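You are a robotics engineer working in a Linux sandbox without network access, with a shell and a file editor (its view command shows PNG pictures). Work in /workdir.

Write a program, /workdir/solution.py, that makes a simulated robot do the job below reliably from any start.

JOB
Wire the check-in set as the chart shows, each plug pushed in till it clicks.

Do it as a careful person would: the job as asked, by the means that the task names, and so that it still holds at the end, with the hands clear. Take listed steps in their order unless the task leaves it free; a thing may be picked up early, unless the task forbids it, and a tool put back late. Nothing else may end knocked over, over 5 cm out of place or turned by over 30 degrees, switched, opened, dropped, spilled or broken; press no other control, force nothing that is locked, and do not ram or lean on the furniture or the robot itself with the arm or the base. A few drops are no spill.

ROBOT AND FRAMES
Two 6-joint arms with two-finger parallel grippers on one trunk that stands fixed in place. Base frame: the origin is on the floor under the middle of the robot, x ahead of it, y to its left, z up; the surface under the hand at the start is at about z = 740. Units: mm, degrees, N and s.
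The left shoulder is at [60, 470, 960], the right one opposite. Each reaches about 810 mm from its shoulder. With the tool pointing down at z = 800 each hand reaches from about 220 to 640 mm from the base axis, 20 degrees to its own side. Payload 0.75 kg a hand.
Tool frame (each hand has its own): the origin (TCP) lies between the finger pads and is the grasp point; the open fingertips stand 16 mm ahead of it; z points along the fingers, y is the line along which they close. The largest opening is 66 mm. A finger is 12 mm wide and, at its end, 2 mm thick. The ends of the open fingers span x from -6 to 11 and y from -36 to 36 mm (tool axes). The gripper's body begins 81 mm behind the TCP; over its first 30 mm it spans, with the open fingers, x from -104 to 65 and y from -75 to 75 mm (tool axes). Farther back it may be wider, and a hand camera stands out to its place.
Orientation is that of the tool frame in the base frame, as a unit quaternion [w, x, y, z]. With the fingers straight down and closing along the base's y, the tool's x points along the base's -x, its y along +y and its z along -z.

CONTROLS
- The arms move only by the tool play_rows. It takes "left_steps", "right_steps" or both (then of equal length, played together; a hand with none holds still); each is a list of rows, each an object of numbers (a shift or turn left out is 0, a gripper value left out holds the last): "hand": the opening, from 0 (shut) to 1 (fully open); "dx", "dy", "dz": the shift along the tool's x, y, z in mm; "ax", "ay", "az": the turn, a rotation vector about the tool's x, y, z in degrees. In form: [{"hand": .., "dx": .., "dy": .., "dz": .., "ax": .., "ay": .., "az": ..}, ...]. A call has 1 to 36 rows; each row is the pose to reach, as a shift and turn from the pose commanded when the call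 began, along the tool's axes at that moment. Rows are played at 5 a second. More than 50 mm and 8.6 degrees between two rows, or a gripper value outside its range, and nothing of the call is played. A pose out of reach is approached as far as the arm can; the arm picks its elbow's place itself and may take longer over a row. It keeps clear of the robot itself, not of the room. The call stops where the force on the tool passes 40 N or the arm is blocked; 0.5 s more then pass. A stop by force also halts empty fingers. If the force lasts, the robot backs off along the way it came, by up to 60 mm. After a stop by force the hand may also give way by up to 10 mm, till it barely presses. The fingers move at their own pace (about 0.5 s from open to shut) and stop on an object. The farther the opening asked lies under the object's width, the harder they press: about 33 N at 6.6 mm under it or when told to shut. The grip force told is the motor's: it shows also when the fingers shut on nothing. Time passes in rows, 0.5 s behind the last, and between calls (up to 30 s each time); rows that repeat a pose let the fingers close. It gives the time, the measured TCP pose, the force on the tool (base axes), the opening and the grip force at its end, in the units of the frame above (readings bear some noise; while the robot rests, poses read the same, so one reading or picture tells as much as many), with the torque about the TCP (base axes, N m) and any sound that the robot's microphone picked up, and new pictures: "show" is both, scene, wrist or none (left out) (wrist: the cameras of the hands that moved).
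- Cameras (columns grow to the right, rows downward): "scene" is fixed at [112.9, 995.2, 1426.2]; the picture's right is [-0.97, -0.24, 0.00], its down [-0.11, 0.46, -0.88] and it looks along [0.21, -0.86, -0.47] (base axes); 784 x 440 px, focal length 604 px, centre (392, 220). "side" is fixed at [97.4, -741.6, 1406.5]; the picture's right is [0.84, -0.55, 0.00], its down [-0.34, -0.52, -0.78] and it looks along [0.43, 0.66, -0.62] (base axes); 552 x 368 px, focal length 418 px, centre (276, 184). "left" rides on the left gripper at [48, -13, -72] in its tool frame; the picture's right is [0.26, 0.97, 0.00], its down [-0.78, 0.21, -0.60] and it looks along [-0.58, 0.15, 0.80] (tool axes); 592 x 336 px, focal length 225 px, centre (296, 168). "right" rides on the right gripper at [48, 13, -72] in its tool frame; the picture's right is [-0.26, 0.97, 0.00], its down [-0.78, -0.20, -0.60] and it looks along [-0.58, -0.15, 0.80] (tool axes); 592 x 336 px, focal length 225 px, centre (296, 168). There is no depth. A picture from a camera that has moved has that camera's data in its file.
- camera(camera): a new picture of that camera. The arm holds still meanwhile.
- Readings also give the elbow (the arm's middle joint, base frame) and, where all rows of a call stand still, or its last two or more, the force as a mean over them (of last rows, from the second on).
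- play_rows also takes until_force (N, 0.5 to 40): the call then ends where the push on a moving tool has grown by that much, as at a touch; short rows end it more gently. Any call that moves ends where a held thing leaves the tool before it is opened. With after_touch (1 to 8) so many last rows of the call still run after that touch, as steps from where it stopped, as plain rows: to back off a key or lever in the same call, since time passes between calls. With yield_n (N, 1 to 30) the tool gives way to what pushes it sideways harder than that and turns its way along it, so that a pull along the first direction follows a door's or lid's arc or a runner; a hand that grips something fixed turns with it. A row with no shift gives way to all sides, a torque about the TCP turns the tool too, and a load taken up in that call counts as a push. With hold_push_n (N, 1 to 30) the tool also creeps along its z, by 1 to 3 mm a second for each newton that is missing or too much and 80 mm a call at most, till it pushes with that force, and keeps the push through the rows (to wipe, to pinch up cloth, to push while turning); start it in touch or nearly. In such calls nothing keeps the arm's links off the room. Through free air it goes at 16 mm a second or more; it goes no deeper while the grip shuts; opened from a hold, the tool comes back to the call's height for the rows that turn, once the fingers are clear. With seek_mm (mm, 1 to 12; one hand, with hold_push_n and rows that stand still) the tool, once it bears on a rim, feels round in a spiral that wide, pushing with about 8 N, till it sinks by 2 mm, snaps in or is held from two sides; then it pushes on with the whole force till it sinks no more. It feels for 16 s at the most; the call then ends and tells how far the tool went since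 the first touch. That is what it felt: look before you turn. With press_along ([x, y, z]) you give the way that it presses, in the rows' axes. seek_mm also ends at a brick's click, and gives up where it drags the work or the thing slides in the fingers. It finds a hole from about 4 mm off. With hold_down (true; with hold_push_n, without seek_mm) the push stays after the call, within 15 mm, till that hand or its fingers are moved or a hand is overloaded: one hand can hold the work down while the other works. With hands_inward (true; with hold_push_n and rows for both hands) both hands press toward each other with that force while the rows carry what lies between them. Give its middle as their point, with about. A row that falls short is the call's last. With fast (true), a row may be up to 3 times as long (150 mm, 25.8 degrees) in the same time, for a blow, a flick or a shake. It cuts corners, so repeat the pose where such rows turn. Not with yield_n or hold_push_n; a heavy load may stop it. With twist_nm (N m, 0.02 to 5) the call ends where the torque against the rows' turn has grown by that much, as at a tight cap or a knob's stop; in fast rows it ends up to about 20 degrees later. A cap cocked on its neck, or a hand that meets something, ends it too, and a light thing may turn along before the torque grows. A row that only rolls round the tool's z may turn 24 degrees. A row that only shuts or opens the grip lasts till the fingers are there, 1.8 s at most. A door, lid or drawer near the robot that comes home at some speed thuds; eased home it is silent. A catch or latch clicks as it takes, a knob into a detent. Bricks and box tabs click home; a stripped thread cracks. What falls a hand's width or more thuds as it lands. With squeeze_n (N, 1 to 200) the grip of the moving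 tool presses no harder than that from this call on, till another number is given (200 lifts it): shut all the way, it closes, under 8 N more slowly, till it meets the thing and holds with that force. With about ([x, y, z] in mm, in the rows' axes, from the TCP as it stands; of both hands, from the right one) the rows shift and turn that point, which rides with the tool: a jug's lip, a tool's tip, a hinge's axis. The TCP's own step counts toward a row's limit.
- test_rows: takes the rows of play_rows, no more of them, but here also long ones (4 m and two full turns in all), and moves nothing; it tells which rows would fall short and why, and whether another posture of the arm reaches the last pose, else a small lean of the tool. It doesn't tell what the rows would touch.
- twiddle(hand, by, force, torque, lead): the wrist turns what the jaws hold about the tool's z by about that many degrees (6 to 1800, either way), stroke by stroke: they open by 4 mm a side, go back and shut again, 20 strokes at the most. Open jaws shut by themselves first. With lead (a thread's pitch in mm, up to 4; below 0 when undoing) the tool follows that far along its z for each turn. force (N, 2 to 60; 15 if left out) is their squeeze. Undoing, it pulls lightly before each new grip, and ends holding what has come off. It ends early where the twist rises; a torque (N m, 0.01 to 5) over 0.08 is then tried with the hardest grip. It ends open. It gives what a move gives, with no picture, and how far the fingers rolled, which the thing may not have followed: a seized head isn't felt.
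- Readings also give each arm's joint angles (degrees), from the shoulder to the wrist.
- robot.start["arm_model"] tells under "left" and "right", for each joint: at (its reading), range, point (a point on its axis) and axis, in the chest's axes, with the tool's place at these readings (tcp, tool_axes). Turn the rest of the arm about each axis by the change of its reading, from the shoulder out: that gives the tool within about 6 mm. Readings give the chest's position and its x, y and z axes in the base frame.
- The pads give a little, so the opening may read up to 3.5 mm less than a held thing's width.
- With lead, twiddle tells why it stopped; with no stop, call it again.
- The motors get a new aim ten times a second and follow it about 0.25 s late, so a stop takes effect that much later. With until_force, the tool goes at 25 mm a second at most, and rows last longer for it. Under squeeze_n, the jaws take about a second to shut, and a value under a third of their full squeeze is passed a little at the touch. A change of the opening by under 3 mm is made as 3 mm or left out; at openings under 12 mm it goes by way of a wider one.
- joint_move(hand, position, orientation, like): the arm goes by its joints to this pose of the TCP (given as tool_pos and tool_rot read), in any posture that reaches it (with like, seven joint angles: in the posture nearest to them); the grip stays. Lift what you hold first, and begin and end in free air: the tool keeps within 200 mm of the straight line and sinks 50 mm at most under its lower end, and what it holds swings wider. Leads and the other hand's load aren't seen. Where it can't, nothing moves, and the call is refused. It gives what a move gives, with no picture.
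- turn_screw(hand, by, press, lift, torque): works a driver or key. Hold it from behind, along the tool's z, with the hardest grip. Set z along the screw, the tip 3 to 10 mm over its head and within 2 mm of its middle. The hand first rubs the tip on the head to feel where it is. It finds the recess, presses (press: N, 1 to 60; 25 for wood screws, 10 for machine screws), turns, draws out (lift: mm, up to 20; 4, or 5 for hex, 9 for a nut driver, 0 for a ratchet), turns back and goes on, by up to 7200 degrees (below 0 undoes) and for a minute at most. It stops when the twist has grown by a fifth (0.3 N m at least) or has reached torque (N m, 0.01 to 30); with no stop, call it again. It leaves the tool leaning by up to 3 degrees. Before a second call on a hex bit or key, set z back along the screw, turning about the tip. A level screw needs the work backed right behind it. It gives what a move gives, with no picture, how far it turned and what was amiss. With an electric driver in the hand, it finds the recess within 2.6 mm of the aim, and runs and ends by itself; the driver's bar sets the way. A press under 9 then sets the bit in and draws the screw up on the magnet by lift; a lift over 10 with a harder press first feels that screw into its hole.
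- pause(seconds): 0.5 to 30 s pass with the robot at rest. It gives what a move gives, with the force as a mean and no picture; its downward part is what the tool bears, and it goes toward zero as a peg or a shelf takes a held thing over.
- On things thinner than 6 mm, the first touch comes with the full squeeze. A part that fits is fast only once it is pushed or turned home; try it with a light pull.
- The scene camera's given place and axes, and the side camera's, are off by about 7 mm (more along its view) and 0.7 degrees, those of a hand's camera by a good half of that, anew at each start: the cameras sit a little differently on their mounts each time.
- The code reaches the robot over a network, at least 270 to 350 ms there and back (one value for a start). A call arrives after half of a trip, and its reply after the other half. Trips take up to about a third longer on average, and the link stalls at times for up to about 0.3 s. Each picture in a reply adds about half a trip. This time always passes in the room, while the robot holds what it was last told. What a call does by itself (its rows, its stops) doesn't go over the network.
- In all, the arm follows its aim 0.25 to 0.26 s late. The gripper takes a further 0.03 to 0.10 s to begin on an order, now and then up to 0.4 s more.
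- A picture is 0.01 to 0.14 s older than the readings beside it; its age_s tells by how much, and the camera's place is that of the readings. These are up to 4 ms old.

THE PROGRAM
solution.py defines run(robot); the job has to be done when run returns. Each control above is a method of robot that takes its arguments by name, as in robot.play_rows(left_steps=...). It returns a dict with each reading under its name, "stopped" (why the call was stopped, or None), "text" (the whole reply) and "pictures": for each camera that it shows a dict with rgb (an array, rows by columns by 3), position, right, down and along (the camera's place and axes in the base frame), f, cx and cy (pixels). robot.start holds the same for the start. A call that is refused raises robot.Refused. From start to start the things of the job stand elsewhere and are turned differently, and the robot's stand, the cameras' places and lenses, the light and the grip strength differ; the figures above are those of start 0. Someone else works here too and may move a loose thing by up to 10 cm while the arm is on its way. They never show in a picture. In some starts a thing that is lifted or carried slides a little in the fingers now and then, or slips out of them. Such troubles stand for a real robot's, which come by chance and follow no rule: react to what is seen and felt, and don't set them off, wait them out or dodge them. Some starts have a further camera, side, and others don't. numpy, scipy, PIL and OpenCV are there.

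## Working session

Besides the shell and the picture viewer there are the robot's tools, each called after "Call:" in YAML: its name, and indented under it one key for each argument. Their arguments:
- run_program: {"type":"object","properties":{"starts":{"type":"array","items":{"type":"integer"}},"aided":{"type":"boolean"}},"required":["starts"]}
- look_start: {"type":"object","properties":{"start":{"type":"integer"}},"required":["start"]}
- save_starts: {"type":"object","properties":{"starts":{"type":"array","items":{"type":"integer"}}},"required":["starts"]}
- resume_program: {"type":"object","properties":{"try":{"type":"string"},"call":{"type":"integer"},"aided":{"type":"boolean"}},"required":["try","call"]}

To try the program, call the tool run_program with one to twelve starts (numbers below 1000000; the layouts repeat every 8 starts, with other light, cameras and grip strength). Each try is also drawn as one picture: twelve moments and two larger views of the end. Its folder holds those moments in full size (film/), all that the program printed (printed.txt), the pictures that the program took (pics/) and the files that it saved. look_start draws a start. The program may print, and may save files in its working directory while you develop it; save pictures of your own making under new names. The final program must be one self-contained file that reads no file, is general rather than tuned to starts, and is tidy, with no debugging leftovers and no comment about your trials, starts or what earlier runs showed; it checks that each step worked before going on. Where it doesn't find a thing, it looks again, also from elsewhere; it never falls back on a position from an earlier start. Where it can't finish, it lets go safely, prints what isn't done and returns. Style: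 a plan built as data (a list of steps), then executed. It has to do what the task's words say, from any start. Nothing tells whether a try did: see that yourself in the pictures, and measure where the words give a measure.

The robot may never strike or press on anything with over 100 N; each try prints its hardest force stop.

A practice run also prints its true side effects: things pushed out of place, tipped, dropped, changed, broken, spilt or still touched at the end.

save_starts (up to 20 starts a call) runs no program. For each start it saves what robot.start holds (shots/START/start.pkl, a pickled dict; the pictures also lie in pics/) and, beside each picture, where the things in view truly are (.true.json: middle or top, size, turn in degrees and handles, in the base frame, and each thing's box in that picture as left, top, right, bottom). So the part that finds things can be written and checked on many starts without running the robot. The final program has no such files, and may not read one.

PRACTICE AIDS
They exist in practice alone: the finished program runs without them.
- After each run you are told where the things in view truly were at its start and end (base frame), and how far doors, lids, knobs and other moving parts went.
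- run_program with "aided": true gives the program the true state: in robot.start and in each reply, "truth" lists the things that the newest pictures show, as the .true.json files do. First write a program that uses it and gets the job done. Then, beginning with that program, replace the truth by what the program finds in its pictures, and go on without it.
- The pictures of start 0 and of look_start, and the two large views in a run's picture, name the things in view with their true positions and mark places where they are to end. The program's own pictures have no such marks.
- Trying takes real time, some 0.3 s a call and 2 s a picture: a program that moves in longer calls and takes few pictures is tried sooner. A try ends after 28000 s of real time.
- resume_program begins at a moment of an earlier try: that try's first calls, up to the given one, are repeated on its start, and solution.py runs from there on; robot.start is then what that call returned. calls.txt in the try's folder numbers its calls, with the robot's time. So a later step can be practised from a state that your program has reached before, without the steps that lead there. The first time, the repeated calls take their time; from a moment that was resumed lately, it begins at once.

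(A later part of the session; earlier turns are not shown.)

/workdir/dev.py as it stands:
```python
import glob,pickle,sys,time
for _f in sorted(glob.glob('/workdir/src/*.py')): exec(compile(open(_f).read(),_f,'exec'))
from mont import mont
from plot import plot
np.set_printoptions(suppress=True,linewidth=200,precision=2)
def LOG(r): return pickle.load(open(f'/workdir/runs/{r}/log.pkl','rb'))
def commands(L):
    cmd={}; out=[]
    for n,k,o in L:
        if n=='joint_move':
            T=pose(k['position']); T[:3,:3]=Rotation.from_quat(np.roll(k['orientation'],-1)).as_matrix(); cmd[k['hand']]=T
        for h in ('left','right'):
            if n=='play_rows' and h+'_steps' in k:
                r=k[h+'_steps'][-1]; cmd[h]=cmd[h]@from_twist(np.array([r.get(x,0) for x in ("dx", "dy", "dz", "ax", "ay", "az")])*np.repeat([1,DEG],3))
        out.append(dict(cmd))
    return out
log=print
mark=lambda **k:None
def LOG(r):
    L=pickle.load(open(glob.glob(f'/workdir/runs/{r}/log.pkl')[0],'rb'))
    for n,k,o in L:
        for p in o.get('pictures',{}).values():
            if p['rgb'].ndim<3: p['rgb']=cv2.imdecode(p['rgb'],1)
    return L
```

```bash
cd /workdir && cat src/f_hand.py
```

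```text
# ---------------------------------------------------------------------------
# What is known of the table, and what a hand can do there (all in the set frame)
# ---------------------------------------------------------------------------

class Trouble(Exception):
    """A step did not work out; it may be tried again."""


class Impasse(Trouble):
    """A step can't work out as things lie now."""


class Bench:
    """The set, the plugs seen lying loose, the plugs that have clicked in, and where cables lie."""

    def __init__(self):
        self.arms = []
        self.calibration = Calibration()
        self.fronts = draw_fronts()
        self.loose = []
        self.seated = {}
        self.cables = {colour: np.zeros(TOP.shape[:2], bool) for colour in COLOURS}
        self.recent = []  # views with their colour masks, since anything was last touched

    def seated_solids(self):
        return [apply(plugged(socket), solid) for socket in self.seated for solid in (*PLUG, STUB)]

    def note(self, view):
        """Bring the loose plugs and the cables up to date; gives the plugs that the view shows."""
        fixed = [*CASES, BOARD, block([100, 360], [-240, 240], [TABLE, 20]), *self.seated_solids()]
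        view = View(view.picture, view.free & ~view.picture.cover(view.T, fixed, 1), view.T)
        shown = view.at(view.free, TOP) > 0.99
        around = block([-30, 0, 30], [-16, 16], [0])
        masks, fresh = colour_masks(view), []
        self.recent = self.recent[-2:] + [(view, masks)]
        for colour, mask in masks.items():
            self.cables[colour][shown] = view.at(mask, TOP)[shown] > 0.5
            known = [plug for plug in self.loose if plug.colour == colour]
            count = 2 - list(self.seated.values()).count(colour)
            found = find_plugs(view, masks, colour, [plug.pose[:3, 3] for plug in known])[:count] if count else []
            for plug in found:
                settle_range(plug, view, known)
            kept = [old for old in known if all(distance(old.pose, new.pose) > 14 for new in found)
                    and (view.at(view.free, apply(old.pose, around)).min() < 0.99
                         or view.at(mask, apply(old.pose, around / 3)).mean() > 0.6)]
            self.loose = [plug for plug in self.loose if plug.colour != colour] + (found + kept)[:count]
            fresh += found
        mark(plugs=fresh)  # DEV
        return fresh

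    def obstacles(self, plug):
        """The points around a plug at which all recent views allow for a cable or another plug."""
        points = block(np.arange(-95, 76, 2.5), np.arange(-65, 66, 2.5), np.linspace(-4.5, 40.5, 16))
        points = apply(level(plug.pose), points).reshape(-1, 16, 3)
        own = [*PLUG, np.r_[ring(-23, 4), ring(-70, 14)]]
        taken = np.zeros(points.shape[:2], bool)
        for colour in COLOURS:
            seen, denied = np.zeros(taken.shape), np.zeros_like(taken)
            for view, masks in self.recent:
                free = view.free & ~(view.picture.cover(view.T @ plug.pose, own, 4) & masks[plug.colour])
                coloured = widen(masks[colour] & free, 2)
                seen += view.at(coloured, points) > 0.5
                denied |= view.at(free & ~coloured, points) > 0.5
            taken |= (seen >= min(2, len(self.recent))) & ~denied
        return points[taken]


def raised(T, mm):
    return pose([0, 0, mm]) @ T


def within(points, middle, half_sizes):
    return np.all(abs(points - middle) < half_sizes, axis=1)


@dataclass
class Grip:
    """Which hand takes a plug, how far the fingers lean forward, and where along the lead and how turned they close."""

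    hand: object
    tilt: float
    ahead: float = 0
    turn: float = 0

    def site(self, place):
        return level(place) @ pose([self.ahead, 0, 0], self.turn)

    def tool(self, place, shift=(0, 0, 0)):
        """The tool's pose for a plug at a place, shifted in the frame of the site."""
        dip = angles(place @ pose(yaw=self.turn))[1]
        return self.site(place) @ pose(shift, pitch=180 - self.tilt + dip * (abs(dip) > 10)) @ pose(-PAD)

    def strain(self, place, shifts=((0, 0, 1), (0, 0, 70))):
        return max(self.hand.strain(self.tool(place, shift)) for shift in shifts)


class Hand:
    """An arm with its camera and what it holds."""

    HULL = np.r_[block(np.linspace(-104, 65, 7), np.linspace(-75, 75, 7), [-78]),  # gripper body
                 block([35, 75], [-35, 0, 35], [-62, -100]),  # camera
                 block([-10, 10], [-10, 10], [-200]),  # wrist
                 block([-31], [0], [-60]), block([-27, 22], [0], [-42])]  # between the knuckles
    FINGER = np.r_[[[-31, 27, -60]], np.linspace([-27, 27, -42], [1, 4, 16], 5), np.linspace([22, 27, -42], [9, 4, 16], 5)]
    NARROW, WIDE = 22, FULL_OPENING + 16  # the room to leave between the pads for gripping and for looking
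    TRUNK_FRONT = 172
    CARRY_HEIGHT = 30
    GRIPPED = (12.0, 15.6)  # the opening with a plug, and nothing else, between the pads
    ON_ITS_SIDE = 13.4  # a plug is a little thinner from top to bottom
    AIMS = ((0, 0.4), (0, 0.4), (0, 1.5), (1.2, 0.6), (-1.2, 0.6), (0, -1))  # to the left and up, try by try
    PUSHES = ((0.8, 6), (4, 12), (5.2, 18), (5.5, 24), (6, 30), (6, 36))  # once the tip is this deep, this force
    WIGGLE = np.array([[0] * 10, [0, 0, 2.4, 2.4, 0, -2.4, -2.4, 0, 0, 0], [0, -4, -2, 2, 4, 2, -2, -4, 0, 0]]).T  # N

    def __init__(self, robot, side, bench):
        self.arm, self.bench, self.calibration = Arm(robot, side, bench.arms), bench, bench.calibration
        self.mount = None  # the tool's pose in the camera's frame
        self.held = None  # a plug with its pose in the tool frame
        self.located_at = self.arm.q

    # Moving

    @property
    def tool(self):
        return self.calibration.tool(self.arm, self.arm.q)

    def is_clear(self, T, width=NARROW):
        """Whether the hand keeps off the table, the trunk, the chart, the boxes and the seated plugs."""
        finger = self.FINGER + [0, width / 2, 0]
        hull = np.r_[self.HULL, finger, finger * [1, -1, 1]]
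        points = apply(T, hull)
        x, y, z = apply(inv(T), np.concatenate([np.zeros((0, 3)), *self.bench.seated_solids()])).T
        up = 16 - z
        return (points[hull[:, 2] < 0, 2].min() > TABLE + 8
                and apply(self.calibration.set_pose, points)[:, 0].min() > self.TRUNK_FRONT
                and apply(inv(CHART), points)[:, 0].max() < -20
                and not any(np.all((points > case[0]) & (points < case[-1]), axis=1).any() for case in CASES)
                and not np.any((up > 0) & (x > -3 - 0.37 * up) & (x < 12 + 0.2 * up)
                               & (abs(y) < width / 2 + 7 + 0.4 * up)))

    def strain(self, T, width=NARROW):
        return self.arm.chain.strain(self.calibration.joints(self.arm, T)) if self.is_clear(T, width) else np.inf

    def open_strain(self, T):
        """The strain of a pose for looking: with open fingers, and with some room toward the boxes and below."""
        return self.strain(T, self.WIDE) if self.is_clear(pose([6, 0, -6]) @ T, self.WIDE) else np.inf

    def line(self, start, end, step):
        return [self.calibration.joints(self.arm, T) for T in glide(start, end, step)]

    def is_smooth(self, path):
        return np.abs(np.diff([self.arm.q, *path], axis=0)).max() < 25 * DEG

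    def slide(self, *legs, **options):
        """Move along straight legs, each a pose and the mm for a row; tells whether nothing stopped the move."""
        path, start = [], self.tool
        for target, step in legs:
            path, start = path + self.line(start, target, step), target
        if not self.is_smooth(path) or min(q[2] for q in path) < 3 * DEG:
            raise Trouble("the arm can't go that way")
        return self.arm.follow(path, **options)

    def travel(self, target, **options):
        """Move to a pose by a way that is clear of the set and the trunk, as low as that allows."""
        start, width = self.tool, max(self.NARROW, self.arm.opening, options.get("opening", 0))
        for height, straight in itertools.product((TABLE, 70, 120, 190), (True, False)):
            up, over = (raised(T, max(height - T[2, 3], 0)) for T in (start, target))
            rise, fall = self.line(start, up, 20), self.line(over, target, 20)
            across = self.line(up, over, 18 if self.held else 30)
            path = rise + (across if straight else swing(rise[-1], across[-1])) + fall
            if self.is_smooth(path) and all(self.arm.chain.strain(q) < np.inf and self.is_clear(
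                    self.calibration.tool(self.arm, q), width) for q in path[len(rise) + 1:]):
                if not self.arm.follow(path, **options):
                    raise Trouble("the arm was stopped on its way")
                return
        raise Trouble("there is no clear way")

    def park(self):
        if np.abs(self.arm.q - self.arm.home).max() > 6 * DEG:
            self.travel(self.calibration.tool(self.arm, self.arm.home))

    # Seeing

    def picture(self):
        return Picture(self.arm.reply["pictures"][self.arm.side])

    def measure_mount(self):
        """Find the camera's place on the hand from the fingers' outline."""
        fits = []
        for x, y, z in ((330, 420, 1010), (330, 250, 900), (300, 330, 860)):
            q = self.arm.chain.inverse(pose([x, self.arm.sign * y, z], pitch=180))
            self.arm.follow(swing(self.arm.q, q))
            shots = []
            for opening in (20, FULL_OPENING):
                self.arm.grip(opening, show="wrist")
                shots.append((self.picture(), self.arm.opening))
            fits.append(fit_fingers(shots, inv(self.picture().in_base) @ tool_pose(self.arm.reply, self.arm.side)))
            self.mount, share = max(fits, key=lambda fit: fit[1])
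            log('mount', inv(self.mount)[:3, 3], share)  # DEV
            if share > 0.85:
                break

    def find_set(self):
        """Look for the row of boxes from one place after another, and tie this arm's readings to it."""
        fronts = self.bench.fronts
        for x, y, z in ((360, 40, 940), (360, 150, 930), (330, -40, 960), (420, 90, 950), (320, 90, 1000)):
            q = self.arm.chain.inverse(pose([x, self.arm.sign * y, z], pitch=152))
            self.arm.follow(swing(self.arm.q, q), show="wrist")
            picture = self.picture()
            free = ~picture.cover(self.mount, fingers(self.arm.opening), 4)
            planes = [inv(picture.in_base) @ pose(yaw=yaw) @ pose([ahead, 0, 740 - TABLE])
                      for yaw in range(-28, 29, 4) for ahead in range(440, 660, 15)]
            score, T = search(picture, free, fronts, planes, 30, (250, 30))
            T, _, tiles = align(picture, free, fronts, T, spread(20, 5), (12, 8, 3))
            log('set', score, tiles)  # DEV
            if tiles >= 30:
                for _ in range(3):
                    surprise = to_twist(self.tool @ inv(self.mount) @ T)
                    self.calibration.learn(self.arm, surprise, self.calibration.doubt(self.arm))
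                self.view()
                return
        raise Trouble("the check-in set is not in sight")

    def view(self):
        """The last picture, placed in the set frame by the boxes' fronts where it shows them."""
        arm, calibration, picture = self.arm, self.calibration, self.picture()
        solids = fingers(arm.opening) + ([apply(self.held.pose, part) for part in PLUG] if self.held else [])
        free = ~picture.cover(self.mount, solids, 3)
        calibration.forget(arm, arm.q - self.located_at)
        self.located_at = arm.q
        expected = self.mount @ inv(self.tool)
        bare = free & ~picture.cover(expected, self.bench.seated_solids(), 4)
        T, uncertainty, tiles = align(picture, bare, self.bench.fronts, expected, calibration.doubt(arm), (8, 3, 2))
        if tiles >= 8:
            calibration.learn(arm, to_twist(inv(expected) @ T), uncertainty)
        mark(h=arm.side, tool=self.tool, mount=self.mount, tiles=tiles, inno=to_twist(inv(self.mount) @ expected @ inv(T) @ self.mount), S=calibration.set_pose, seated=dict(self.bench.seated))  # DEV
        return View(picture, free, self.mount @ inv(self.tool))

    def viewpoint(self, point, height):
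        """The cost and the pose of the best way to look down on a point."""
        return cheapest([(abs(turn) / 100 + abs(tilt) / 40,
                          pose(point, turn, 180 - tilt) @ pose([0.45 * height - 15, 0, -height]))
                         for turn in (0, 30, -30, 60, -60) for tilt in (0, 15, 30, -15)], self.open_strain)

    def look_from(self, T):
        self.travel(T, opening=FULL_OPENING, show="wrist")
        return self.view()

    def sight(self, plug, mm):
        """The plug as the last picture shows it, if it is near where it was."""
        for seen in sorted(self.bench.note(self.view()), key=lambda seen: distance(seen.pose, plug.pose)):
            turn = abs(angles(inv(plug.pose) @ seen.pose)[0])
            if seen.colour == plug.colour and distance(seen.pose, plug.pose) < mm and not 25 < turn < 155:
                if turn > 90:  # with its boot out of sight, a plug looks alike both ways round
                    seen.pose = seen.pose @ pose(yaw=180)
                log(' sight', seen, seen.score)  # DEV
                return seen
        if plug not in self.bench.loose:
            raise Trouble("the plug is not where it was")
        log(' sight hidden')  # DEV
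        return plug

    def check_grip(self, mm=1.5):
        """Find in the last picture how the plug sits between the fingers."""
        if not self.GRIPPED[0] < self.arm.opening < self.GRIPPED[1]:
            raise Trouble("the fingers don't hold the plug alone")
        picture = self.picture()
        free = ~picture.cover(self.mount, fingers(self.arm.opening), 2)
        x, _, z = self.held.pose[:3, 3]
        last = self.mount @ pose([x, 0, z], pitch=180 + angles(pose(pitch=180) @ self.held.pose)[1])
        fits = []
        for dip, ahead, up in itertools.product((0, -15, 15, -30), (0, 6, -6), (0, -4)):
            doubt = spread([3, 0.3, 3], [0.7, 8, 0.7]) if fits else spread([mm, 0.3, mm], [0.7, 3 * mm, 0.7])
            fits.append(fit_plug(picture, free, self.held.colour, last @ pose([ahead, 0, up], pitch=dip),
                                 doubt, (8, 5, 3, 2)))
            if fits[0][2] > 0.8:
                break
        T, _, share = max(fits, key=lambda fit: fit[2] + 0.1 * (fit is fits[0]))
        H = inv(self.mount) @ T; mark(held=H); log(' held', H[:3, 3], angles(pose(pitch=180) @ H), share, len(fits), self.arm.opening)  # DEV
        if share < 0.55:
            raise Trouble("the plug sits badly in the fingers")
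        self.held.pose = inv(self.mount) @ T

    # Handling plugs

    @staticmethod
    def passage(plug, grip, obstacles, goal, forward=0):
        """A shift from a grip's site, best that far forward, to where hand and plug pass up and down freely."""
        site = grip.site(plug.pose)
        above = obstacles[obstacles[:, 2] > 6, :2]
        toward = apply(inv(site), goal)
        options = []
        for shift in block(range(-40, max(40, forward) + 1, 5), range(-35, 36, 5), [0]):
            room = np.linalg.norm(np.maximum(abs(above - shift[:2] - [2, 0]) - [23, 9], 0), axis=1).min(initial=9)
            trodden = within(obstacles, [shift[0] - 2, 0, 9], [9, 14, 6]).sum()
            way = np.linalg.norm(shift - [forward, 0, 0]) - 0.3 * shift @ toward / np.linalg.norm(toward) + 0.2 * shift[0]
            if not shift.any() or (apply(plug.pose, TIP) + site[:3, :3] @ shift)[0] < (-40 if forward else -8):
                options.append((1.5 * max(0, 1 - room / 6) + min(trodden / 20, 1) + way / (50 + forward), shift))
        _, shift = cheapest(options, lambda shift: shift.any() and grip.strain(
            plug.pose, shift + block([0], [0], [5, 30, 60])) / 10)
        log(' way', _, shift, len(above))  # DEV
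        return shift

    @staticmethod
    def finger_room(obstacles):
        """The place along a plug, the gap beside it and the height at which the fingers meet least."""
        options = []
        for ahead, gap, height in itertools.product((-2, -5, -8, 1), (7, 5, 3), (0.7, 4.5)):
            met = within(obstacles, [ahead, 0, height / 2], [8, 11 + gap, 6 - height / 2]).sum()
            options.append((0.03 * met + 0.03 * abs(ahead + 2) + 1 / gap + 0.1 * height, ahead, gap, height))
        log(' room', min(options))  # DEV
        return min(options)[1:]

    def scout(self, plug, grip):
        """Look at a plug from close by, and from the side too if something lies near. Gives it and the obstacles."""
        _, above = cheapest([(np.linalg.norm(shift) / 5, grip.tool(plug.pose, shift + [-15, 0, 70]))
                             for shift in block([0, 15, -15], [0, -20, 20], [0, 20, 45])], self.open_strain)
        if above is None:
            raise Trouble("the hand can't get over the plug")
        self.travel(above, opening=FULL_OPENING, show="wrist")
        plug = self.sight(plug, 30)
        cost, grip.tilt = cheapest([(abs(change), grip.tilt + change) for change in range(-3, 22, 3)],
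                                   lambda tilt: replace(grip, tilt=tilt).strain(plug.pose))
        if cost == np.inf:
            raise Trouble("the plug can't be taken as it lies")
        if within(apply(inv(grip.site(plug.pose)), self.bench.obstacles(plug)), 0, [36, 24, 50]).any():
            _, aside = cheapest([(0, grip.tool(plug.pose, [0, left, 75])) for left in (-55, 55)], self.open_strain)
            if aside is not None:
                self.travel(aside, show="wrist")
                plug = self.sight(plug, 15)
        obstacles = self.bench.obstacles(plug)
        mark(obst=obstacles)  # DEV
        return plug, apply(inv(grip.site(plug.pose)), obstacles)

    def pick(self, plug, grip, goal):
        """Take a plug off the table.

        Where cables are near, shut fingers come in from the side to push away what hangs above the plug,
        and then open fingers run along it to push off what lies across it. If a lead lies over the cable
        behind the plug, the plug is drawn forward before it is lifted, so that this lead stays down.
        """
        plug, obstacles = self.scout(plug, grip)
        shift = way_out = self.passage(plug, grip, obstacles, goal)
        if not grip.ahead and not grip.turn and within(obstacles, [-44, 0, 6], [22, 6, 8]).any():
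            way_out = self.passage(plug, grip, obstacles, goal, 60)
            log('NOTE out', shift, way_out)  # DEV
        ahead, gap, height = self.finger_room(obstacles)

        def over(up, along=0, left=0):
            return grip.tool(plug.pose, [ahead + along, left, up])

        (along, left, _), opening = shift, (8 if grip.ahead else 15) + 2 * gap
        if shift.any() or within(obstacles, [-8, 0, 26], [24, 22, 20]).any():
            self.slide((over(65, along, left), 12), (over(21, along, left), 8), opening=2)
            self.slide((over(21, along), 5))
            self.arm.grip(opening)
        else:
            self.slide((over(60), 20), opening=opening)
        self.slide((over(17, along), 10), show="wrist")
        plug = self.sight(plug, 14)
        if abs(apply(inv(over(17)) @ self.tool, PAD)[1]) > gap / 3:
            self.slide((over(17, along), 3))
        self.bench.recent = []
        if along:
            self.slide((over(11, along), 3), (over(11), 5), touching=True, show="wrist")
            plug = self.sight(plug, 14)
        if not (self.is_clear(pose([-3, 0, 4]) @ over(height)) and self.slide((over(height), 3), touching=True)):
            raise Trouble("the fingers can't get down to the plug")
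        self.held = Plug(plug.colour, inv(self.tool) @ plug.pose)
        log(' land', self.held.pose[:3, 3], (inv(over(height)) @ plug.pose)[:3, 3])  # DEV
        self.bench.loose.remove(plug)
        self.bench.recent = []
        self.arm.grip(0, show="wrist")
        log(' opening', self.arm.opening)  # DEV
        if not grip.ahead and not grip.turn:
            self.check_grip(2)
        self.slide((over(height + 5, *way_out[:2]), 6), (over(self.CARRY_HEIGHT - LYING, *way_out[:2]), 10))
        if self.arm.opening < 0.5 or self.arm.reply["stopped"]:
            raise Trouble("the plug was not lifted")

    def let_go(self, place=None):
        """Open the fingers a little and lift them clear; the plug comes to lie at or under the place."""
        self.arm.grip(min(self.arm.opening + 13, FULL_OPENING))
        if place is not None:
            self.bench.loose.insert(0, Plug(self.held.colour, raised(level(place), LYING - place[2, 3])))
        self.held = None
        clear = self.tool @ pose([0, 0, -16 if abs(self.tool[2, 1]) > 0.5 else 0])
        self.slide((clear, 6), (raised(clear, max(50 - clear[2, 3], 0)), 10))

    def put_down(self, place):
        target = place @ inv(self.held.pose)
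        self.travel(raised(target, self.CARRY_HEIGHT - target[2, 3]))
        self.slide((raised(target, 10), 10), (raised(target, 0.5), 3), touching=True)
        self.let_go(place)

    def tip_in(self, socket):
        """The depth of the held plug's tip in a socket and how far it is off to the left and up."""
        return apply(inv(socket_pose(socket)) @ self.tool @ self.held.pose, TIP)

    def aim(self, socket, depth, offset=(0, 0)):
        return pose([0, *offset]) @ plugged(socket, depth) @ inv(self.held.pose)

    def line_up(self, socket, offset, stops):
        """Bring the tip straight up to a socket, with a look at each stop; tells whether it can go in from there."""
        for depth, step in stops:
            self.slide((self.aim(socket, depth, offset), step), show="wrist")
            self.view()
            self.check_grip(1)
            if not self.is_clear(self.aim(socket, SEAT_DEPTH)):
                log('NOTE pivot')  # DEV
                return False
        self.slide((self.aim(socket, -4, offset), 2))
        log('  lined', self.tip_in(socket))  # DEV
        return np.abs(self.tip_in(socket)[1:] - offset).max() < 5

    def shove(self, socket, force):
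        """Push or pull along a socket's axis, with a slight wiggle that keeps the plug from wedging."""
        depths = self.tip_in(socket)[0] + np.sign(force) * np.array([-4, 2])
        before, q = (self.calibration.joints(self.arm, self.aim(socket, depth, (0, -0.3))) for depth in depths)
        self.arm.press(before, q, (self.WIGGLE + [force, 0, 0]) @ self.calibration.set_pose[:3, :3].T)
        log('  push', force, self.tip_in(socket), self.arm.reply[self.arm.side + "_wrist_force"], self.arm.reply.get("heard"))  # DEV

    def press_home(self, socket):
        """Push harder and harder as long as the nose enters; tells whether the plug is home."""
        clicks = self.arm.clicks
        for entered, force in self.PUSHES:
            depth, left, up = self.tip_in(socket)
            if self.arm.clicks > clicks or depth < entered or abs(left) > 2.4 or abs(up + 0.5) > 3:
                break
            self.shove(socket, force)
        self.arm.relax()
        if self.arm.clicks > clicks:
            return True
        if self.tip_in(socket)[0] > 6:
            self.arm.grip(0, show="wrist")
            self.check_grip()
        return self.tip_in(socket)[0] > SEAT_DEPTH - 0.5  # it had clicked before

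    def take_in_socket(self, plug, grip):
        """Grip a plug where it sits in a socket."""
        self.travel(grip.tool(plug.pose, [-15, 0, 40]), opening=26, show="wrist")
        self.view()
        self.slide((grip.tool(plug.pose, [-5, 0, 17]), 8), show="wrist")
        self.view()
        self.slide((grip.tool(plug.pose, [-3, 0, 0]), 3), touching=True)
        self.held = Plug(plug.colour, inv(self.tool) @ plug.pose)
        self.arm.grip(0, show="wrist")
        self.check_grip(2)

    def insert(self, socket, entered=False):
        """Put the held plug into a socket and let go, or else draw it back; tells whether it went home."""
        above, stops = (0, self.CARRY_HEIGHT - 6), [(-20, 8), (-10, 3)]
        if not entered:
            self.travel(self.aim(socket, -26, above))
        for offset in self.AIMS[:2] if self.arm.opening < self.ON_ITS_SIDE else self.AIMS:
            if not entered:
                if not self.line_up(socket, offset, stops):
                    break
                self.slide((self.aim(socket, 7, offset), 1.5), touching=True)
            if self.press_home(socket):
                self.bench.seated[socket] = self.held.colour
                self.let_go()
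                return True
            for force in (-3, -9, -15, -21):
                if self.tip_in(socket)[0] > 5:
                    self.shove(socket, force)
            self.slide((self.aim(socket, -17), 4), touching=True)
            entered, stops = False, [(-9, 3)]
        self.slide((self.aim(socket, -26), 5), (self.aim(socket, -26, above), 10), touching=True)
        return False
```

```bash
cd /workdir && cat src/e_arm.py; cat see.py | head -40; cat q1.py
```

```text
# ---------------------------------------------------------------------------
# The arms
# ---------------------------------------------------------------------------

class Chain:
    """An arm as six turns: swing, shoulder, elbow, forearm roll, wrist bend and hand roll (radians)."""

    AXES = (2, 1, 1, 0, 1, 0)
    TOOL = pose(pitch=90)

    def __init__(self, model, chest):
        shoulder, elbow, wrist = np.array(model["point"])[[1, 3, 5]]
        self.shoulder = shoulder + chest
        self.links = np.linalg.norm([elbow - shoulder, wrist - elbow, model["tcp"] - wrist], axis=1)
        tool = pose(model["tcp"] + chest)
        tool[:3, :3] = np.transpose(model["tool_axes"])
        joints = [0, 1, 3, 4, 5, 6]
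        zero = (self.inverse(tool) - np.array(model["at"])[joints] * DEG) * [0, 1, 1, 0, 0, 0]
        self.low, self.high = np.array(model["range"])[joints].T * DEG + zero + [[3 * DEG], [-3 * DEG]]
        self.low[[2, 4]] = 12 * DEG, 10 * DEG  # short of a straight elbow or wrist

    def frames(self, q):
        """The frame after each turn, and last the tool's."""
        T = np.eye(4)
        T[:3, 3] = self.shoulder
        frames = []
        for axis, angle, length in zip(self.AXES, q, (0, *self.links[:2], 0, 0, self.links[2])):
            frames.append(T @ from_twist(np.eye(6)[3 + axis] * angle))
            T = frames[-1].copy()
            T[:3, 3] += length * T[:3, 0]
        return frames + [T @ self.TOOL]

    def forward(self, q):
        return self.frames(q)[-1]

    def jacobian(self, q, point=(0, 0, 0)):
        """The shift of a point of the tool, and the tool's turn, for each joint's turn (base axes)."""
        *frames, tool = self.frames(q)
        axes = np.array([T[:3, axis] for T, axis in zip(frames, self.AXES)])
        return np.c_[np.cross(axes, apply(tool, point) - np.array(frames)[:, :3, 3]), axes].T

    def inverse(self, T):
        """The joints for a tool pose; for a pose out of reach the elbow comes out straight."""
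        upper, lower, hand = self.links
        x, y, z = T[:3, 3] - hand * T[:3, 2] - self.shoulder
        elbow = np.arccos(np.clip((x * x + y * y + z * z - upper ** 2 - lower ** 2) / (2 * upper * lower), -1, 1))
        shoulder = -np.arctan2(z, np.hypot(x, y)) - np.arctan2(lower * np.sin(elbow), upper + lower * np.cos(elbow))
        swing = np.arctan2(y, x)
        R = (inv(pose(yaw=swing / DEG, pitch=(shoulder + elbow) / DEG)) @ T @ inv(self.TOOL))[:3, :3]
        return np.array([swing, shoulder, elbow, np.arctan2(R[1, 0], -R[2, 0]),
                         np.arccos(np.clip(R[0, 0], -1, 1)), np.arctan2(R[0, 1], R[0, 2])])

    def strain(self, q):
        """Zero well inside the joints' ranges, growing toward their ends and infinite beyond."""
        room = np.minimum(q - self.low, self.high - q) / (np.array([20, 8, 30, 30, 20, 30]) * DEG)
        return np.sum(np.maximum(1 - room, 0) ** 2) if room.min() > 0 else np.inf

    def leverage(self, q):
        """How strongly the arm's weight acts on each joint."""
        return self.jacobian(q, (0, 0, -100))[2] / 500


class Calibration:
    """A Kalman filter for where the set stands and how far the arms truly are from their readings.

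    An arm's unknowns are, for each joint, its offset, gain, sag and a drift that changes with posture;
    then the shift of the shoulder, the error of each link and the twist of the hand.
    """

    DEVIATIONS = np.r_[np.ravel([[1.2, 1.2, 1.2, 2.5, 2.5, 2.5], [0.4] * 6, [0.01, 0.7, 0.7, 2, 2, 0.01],
                                 [0.1, 0.1, 0.1, 0.25, 0.25, 0.25]]) * DEG,
                       [2] * 3, [1.5] * 3, [1] * 3, [0.4 * DEG] * 3]
    DRIFT = np.arange(18, 24)

    def __init__(self):
        count = len(self.DEVIATIONS)
        self.set_pose = pose([530, 0, 740 - TABLE])
        self.slots = {"left": 6 + np.arange(count), "right": 6 + count + np.arange(count)}
        self.state = np.zeros(6 + 2 * count)
        self.covariance = np.diag(np.r_[80, 150, 12, 0.1 * DEG, 0.1 * DEG, 20 * DEG, np.tile(self.DEVIATIONS, 2)] ** 2)

    def terms(self, arm, q):
        return np.array([np.ones(6), q - arm.home, arm.chain.leverage(q), np.ones(6)])

    def tool(self, arm, q):
        """The tool's true pose in the set frame when the joints read q."""
        errors = self.state[self.slots[arm.side]]
        *frames, T = arm.chain.frames(q + (errors[:24].reshape(4, 6) * self.terms(arm, q)).sum(axis=0))
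        T[:3, 3] += errors[24:27] + errors[27:30] @ np.array(frames)[[1, 2, 5], :3, 0]
        return inv(self.set_pose) @ T @ from_twist(errors[30:])

    def joints(self, arm, target):
        """The readings at which the tool truly has a pose given in the set frame."""
        q = arm.chain.inverse(self.set_pose @ target)
        for _ in range(4):
            q = arm.chain.inverse(self.set_pose @ target @ inv(self.set_pose @ self.tool(arm, q))
                                  @ arm.chain.forward(q))
        return q

    def sensitivity(self, arm):
        """How the set's pose, as the arm's camera sees it, changes with the unknowns."""
        tool = self.tool(arm, arm.q)
        to_set = np.kron(np.eye(2), self.set_pose[:3, :3].T)
        joints = to_set @ arm.chain.jacobian(arm.q, inv(tool)[:3, 3])
        shifts = to_set[:, :3] @ np.c_[np.eye(3), np.array(arm.chain.frames(arm.q))[[1, 2, 5], :3, 0].T]
        hand = np.kron(np.eye(2), tool[:3, :3])
        hand[:3, 3:] = np.cross(tool[:3, 3], tool[:3, :3].T).T
        H = np.eye(6, len(self.state))
        H[:, self.slots[arm.side]] = -np.hstack([*(joints * term for term in self.terms(arm, arm.q)), shifts, hand])
        return H

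    def doubt(self, arm):
        H = self.sensitivity(arm)
        return H @ self.covariance @ H.T + spread(0.1, 0.05)

    def learn(self, arm, surprise, uncertainty):
        """Take in a fit that began from the predicted pose and doubt, and moved it by the twist surprise."""
        doubt = self.doubt(arm)
        gain = self.covariance @ self.sensitivity(arm).T @ np.linalg.inv(doubt)
        change = gain @ surprise
        self.state += change
        self.set_pose = self.set_pose @ from_twist(change[:6])
        self.covariance += gain @ (uncertainty - doubt) @ gain.T

    def forget(self, arm, travel):
        """Let the drift fade after the joints have turned by travel."""
        slots = self.slots[arm.side][self.DRIFT]
        keep = np.ones(len(self.state))
        keep[slots] = np.exp(-np.linalg.norm(travel) / (40 * DEG))
        self.state *= keep
        self.covariance *= np.outer(keep, keep)
        self.covariance[slots, slots] += (1 - keep[slots] ** 2) * self.DEVIATIONS[self.DRIFT] ** 2


def glide(start, end, step, turn=5):
    """Poses on the straight way from start to end, at most step mm and turn degrees apart."""
    twist = to_twist(inv(start) @ end)
    count = int(max(np.linalg.norm(twist[:3]) / step, np.linalg.norm(twist[3:]) / (turn * DEG))) + 1
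    return [start @ from_twist(twist * (i + 1) / count) for i in range(count)]


def swing(start, end):
    """Joint angles evenly from start to end, each a row apart."""
    return list(np.linspace(start, end, int(np.abs(end - start) @ [2, 2, 1.5, 1, 1, 1] / (7.5 * DEG)) + 2)[1:])


class Arm:
    """Moves one arm so that its readings reach given joint angles, in spite of sag and friction."""

    FRICTION = np.array([0.28, 0, 0.33, 0.09, 0.09, 0.26]) * DEG
    LOAD_FRICTION = np.array([0, 0.76, 0.2, 0, 0, 0]) * DEG
    SAG = np.array([0, 1.33, 0.88, 2.8, 1.4, 0]) * DEG
    STIFFNESS = np.array([80, 300, 300, 55, 75, 25]) * 1e3  # N mm per radian
    MOST_LEAD = 64  # mm by which one joint's command may lead the tool before the arm counts as blocked
    ROW_KEYS = ("dx", "dy", "dz", "ax", "ay", "az")

    def __init__(self, robot, side, pair):
        self.robot, self.side, self.pair = robot, side, pair
        self.sign = 1 if side == "left" else -1
        self.chain = Chain(robot.start["arm_model"][side], np.array(robot.start["chest position"]))
        self.home = self.chain.inverse(pose([330, self.sign * 420, 1010], pitch=180))
        self.clicks = 0
        self.read(robot.start, True)
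        pair.append(self)

    def read(self, reply, at_rest):
        self.reply = reply
        self.q = self.chain.inverse(tool_pose(reply, self.side))
        self.opening = reply[self.side + "_opening"]
        if at_rest:
            self.heading = np.zeros(6)
            self.command = self.q + self.lag(self.q)

    def lag(self, q):
        load = self.chain.leverage(q)
        return (self.FRICTION + self.LOAD_FRICTION * abs(load)) * self.heading + self.SAG * load

    def play(self, commands, opening=None, show="none"):
        """Play commanded joint angles as rows; tells whether all of them were played."""
        poses = [self.chain.forward(self.command)]
        for q in commands:
            poses += glide(poses[-1], self.chain.forward(q), 40, 7.5)
        self.command = commands[-1]
        for first in range(1, len(poses), 36):
            twists = [to_twist(inv(poses[first - 1]) @ T) / np.repeat([1, DEG], 3) for T in poses[first:first + 36]]
            rows = [dict(zip(self.ROW_KEYS, twist.tolist())) for twist in twists]
            if opening is not None:
                rows[0]["hand"] = opening / FULL_OPENING
            reply = self.robot.play_rows(**{self.side + "_steps": rows}, show=show)
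            self.clicks += any(sound in str(reply.get("heard")) for sound in ("snap", "click"))
            for arm in self.pair:
                arm.read(reply, reply["stopped"])
            if reply["stopped"]:
                log('STOP', reply["stopped"][:90])  # DEV
                return False
        return True

    def grip(self, opening, show="none"):
        self.play([self.command] * 3, opening, show)

    def lead(self, path):
        """The commands that take the readings along a path of joint angles."""
        commands = []
        for before, q in zip([self.q, *path], path):
            self.heading = np.clip(self.heading + (q - before) / (0.1 * DEG), -1, 1)
            commands.append(q + self.lag(q))
        return commands + commands[-1:]

    def follow(self, path, touching=False, **options):
        """Move along a path. A move through free air shows what the arm was last told, which no reading gives."""
        played = self.play(self.lead(path), **options)
        if played and not touching:
            surprise = self.q + self.lag(self.q) - self.command
            played = abs(surprise).max() < 6 * DEG
            self.command = self.command + surprise * (0.4 if played else 1)
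        return played

    def press(self, before, q, forces):
        """Head for q as if coming from before, leading by what the soft joints need for each force at the pads."""
        jacobian = self.chain.jacobian(q, PAD)[:3]
        most = self.MOST_LEAD / np.linalg.norm(jacobian, axis=0)
        self.heading = np.clip((q - before) / (0.1 * DEG), -1, 1)
        commands = q + self.lag(q) + np.clip(forces @ jacobian / self.STIFFNESS, -most, most)
        self.play([(self.command + commands[0]) / 2, *commands])

    def relax(self):
        self.press(self.q, self.q, np.zeros((3, 3)))


from dev import *
L=LOG(sys.argv[1]); ims=[]; mode=sys.argv[2]
x0,y0,w,hh,z,cols={'z':(236,70,120,130,2.5,4),'m':(196,10,200,180,1.5,4),'f':(0,0,592,336,1,2)}[mode]
for i in map(int,sys.argv[3:]):
    while not L[i][2].get('pictures'): i-=1
    n,k,o=L[i]; h=list(o['pictures'])[0]; pic=Picture(o['pictures'][h]); M=[k['mount'] for n,k,o in L if k.get('h')==h][0]
    c=pic.rgb[y0:y0+hh,x0:x0+w,::-1]; c=255*(c/max(c.max(),100))**.75
    im=cv2.resize(c.astype(np.uint8),None,fx=z,fy=z,interpolation=cv2.INTER_CUBIC)
    def dot(uv,c):
        for u in uv: cv2.circle(im,tuple(np.round((u-[x0,y0]+.5)*z-.5).astype(int)),int(z>2),c,-1)
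    if k.get('held') is not None: dot(pic.outline(M@k['held'],PLUG,4)[1],(255,255,0))
    for c,P,s in k.get('plugs',[]): dot(pic.outline(M@inv(k['tool'])@P,PLUG,3)[1],(255,0,255))
    if 'tool' in k:
        for s in SOCKETS: dot(pic.project(apply(M@inv(k['tool'])@socket_pose(s),block([0],[-6.5,6.5],[-4.7,4.7]))),(0,255,0))
    cv2.putText(im,str(i),(5,20),0,.6,(255,0,255)); ims.append(im)
mont(ims,min(cols,len(ims)),'v/a.png')
from dev import *
L=LOG(sys.argv[1])
for i in range(int(sys.argv[2]),int(sys.argv[3])):
    n,k,o=L[i]; h='left' if 'left_steps' in k else 'right'
    print(i,h,len(k[h+'_steps']),o[h+'_tool_pos'],angles(tool_pose(o,h)@pose(pitch=180)).round(),o[h+'_wrist_force'],o[h+'_joint angles'],(o['stopped'] or '')[:400])
```

```bash
cd /workdir && python3 q1.py 026_start1044 176 200; ls runs/026_start1044/pics | sed -n '1,400p' | tr '\n' ' ' | cut -c1-200; python3 see.py 026_start1044 f 173 181 183 187 189 195
```

```text
176 left 4 [374.3, -5.5, 787.4] [ 29. -27.  -0.] [-6.4, 14.2, 2.5] [65.5, 58.2, 0.0, 51.5, -27.7, 74.0, 102.6] 
177 left 3 [374.5, -5.4, 787.5] [ 28. -27.  -0.] [-3.7, 6.7, 1.4] [65.5, 58.2, 0.0, 51.5, -27.7, 74.0, 102.6] 
178 left 2 [374.9, -5.0, 784.3] [ 28. -27.   0.] [-6.6, 12.2, 2.0] [65.5, 58.6, 0.0, 51.5, -27.8, 73.8, 102.6] 
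179 left 11 [407.7, 9.5, 778.9] [ 28. -27.  -0.] [-7.8, 13.2, 2.7] [61.9, 59.4, 0.0, 51.0, -28.2, 71.8, 99.5] 
180 left 5 [407.7, 10.6, 768.9] [ 28. -27.   0.] [-1.9, 1.2, 4.3] [61.9, 60.4, 0.0, 51.0, -28.4, 71.2, 99.8] 
181 left 3 [408.0, 10.3, 768.8] [ 28. -27.  -0.] [-4.0, 5.1, 5.9] [61.9, 60.2, 0.0, 51.5, -28.8, 70.6, 99.9] 
182 left 18 [463.8, 25.7, 830.3] [ 28. -26.   0.] [-0.2, -1.9, -6.2] [56.2, 59.6, 0.0, 40.1, -26.7, 78.6, 88.9] 
183 left 10 [458.4, 73.4, 830.1] [  9. -27.  -4.] [-0.4, 1.9, -2.8] [52.3, 39.9, 0.0, 78.9, -29.5, 47.5, 77.6] stopped in row 9 (left hand): the force on the tool passed its limit at 40 N (the readings are from after the stop); the commanded pose is now the measured one
184 left 10 [458.0, 75.1, 769.8] [  9. -27.  -4.] [-1.1, 0.4, 4.3] [52.3, 46.3, 0.0, 79.9, -33.7, 41.6, 83.4] 
185 left 3 [457.6, 75.8, 769.0] [  9. -27.  -4.] [-2.5, 2.7, 4.0] [52.3, 46.4, 0.0, 79.8, -33.7, 41.7, 83.4] 
186 left 10 [457.0, 78.1, 832.3] [  9. -27.  -3.] [5.1, -7.0, -10.4] [52.2, 39.8, 0.0, 78.4, -29.0, 49.8, 77.4] 
187 left 9 [474.6, 104.6, 863.5] [ 5.  2. -0.] [-9.0, -9.1, -20.0] [40.7, 47.7, 0.0, 52.9, 1.9, 80.7, 45.5] 
188 left 16 [461.3, 104.8, 841.2] [ 5.  4. -0.] [-5.1, 1.6, -3.9] [41.3, 47.3, 0.0, 57.9, 2.9, 77.1, 45.3] stopped in row 4 (left hand): the force on the tool passed its limit at 44 N (the readings are from after the stop); the commanded pose is now the measured one
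189 left 6 [475.7, 103.6, 869.6] [ 5.  2. -1.] [-9.2, -8.1, -26.9] [40.6, 47.7, 0.0, 51.7, 2.1, 81.7, 45.0] 
190 left 16 [461.7, 104.5, 845.2] [ 4.  4. -0.] [-3.4, 0.6, -4.8] [41.3, 47.5, 0.0, 56.8, 2.9, 78.3, 44.5] stopped in row 4 (left hand): the force on the tool passed its limit at 44 N (the readings are from after the stop); the commanded pose is now the measured one
191 left 6 [475.6, 104.0, 871.8] [ 4.  2. -1.] [-9.6, -9.2, -25.9] [40.6, 47.7, 0.0, 51.3, 2.1, 82.4, 44.5] 
192 left 16 [461.3, 105.0, 849.9] [3. 4. 0.] [-6.5, 2.7, -2.8] [41.3, 47.5, 0.0, 56.0, 2.6, 79.6, 44.2] stopped in row 4 (left hand): the force on the tool passed its limit at 51 N (the readings are from after the stop); the commanded pose is now the measured one
193 left 6 [479.3, 110.5, 870.6] [ 5.  2. -0.] [3.0, -15.3, -16.6] [39.9, 47.6, 0.0, 51.6, 1.9, 82.4, 44.7] 
194 left 16 [464.0, 117.8, 874.0] [ 4.  2. -1.] [-11.0, 7.3, -1.6] [40.3, 42.7, 0.0, 60.1, 2.3, 78.4, 44.1] stopped in row 4 (left hand): the force on the tool passed its limit at 40 N (the readings are from after the stop); the commanded pose is now the measured one
195 left 5 [500.2, 138.8, 877.2] [8. 2. 0.] [-12.7, 9.2, -1.5] [36.6, 47.2, 0.0, 51.2, 1.1, 83.5, 44.8] 
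196 left 15 [328.8, 416.6, 1008.0] [0. 0. 0.] [6.7, -2.3, 0.4] [11.3, -14.8, 0.0, 115.9, -0.2, 79.3, 11.6] 
197 right 13 [305.9, -129.8, 945.0] [ 7. -1. -1.] [-4.3, -7.7, -0.7] [55.1, 14.8, 0.0, 92.7, -2.1, 72.7, 48.2] 
198 right 8 [293.3, -8.6, 944.7] [ 7. -2. -1.] [-5.7, -13.3, -2.7] [64.0, 34.7, 0.0, 60.8, -2.1, 84.9, 56.9] 
199 right 17 [328.8, -419.5, 1008.7] [ 0. -0. -0.] [6.8, 2.5, 1.3] [10.8, -15.3, 0.0, 116.1, -0.1, 79.0, 10.7] 
000_left.json 000_left.png 000_right.json 000_right.png 000_scene.json 000_scene.png 000_side.json 000_side.png 007_left.json 007_left.png 008_left.json 008_left.png 010_left.json 010_left.png 012_lef
```

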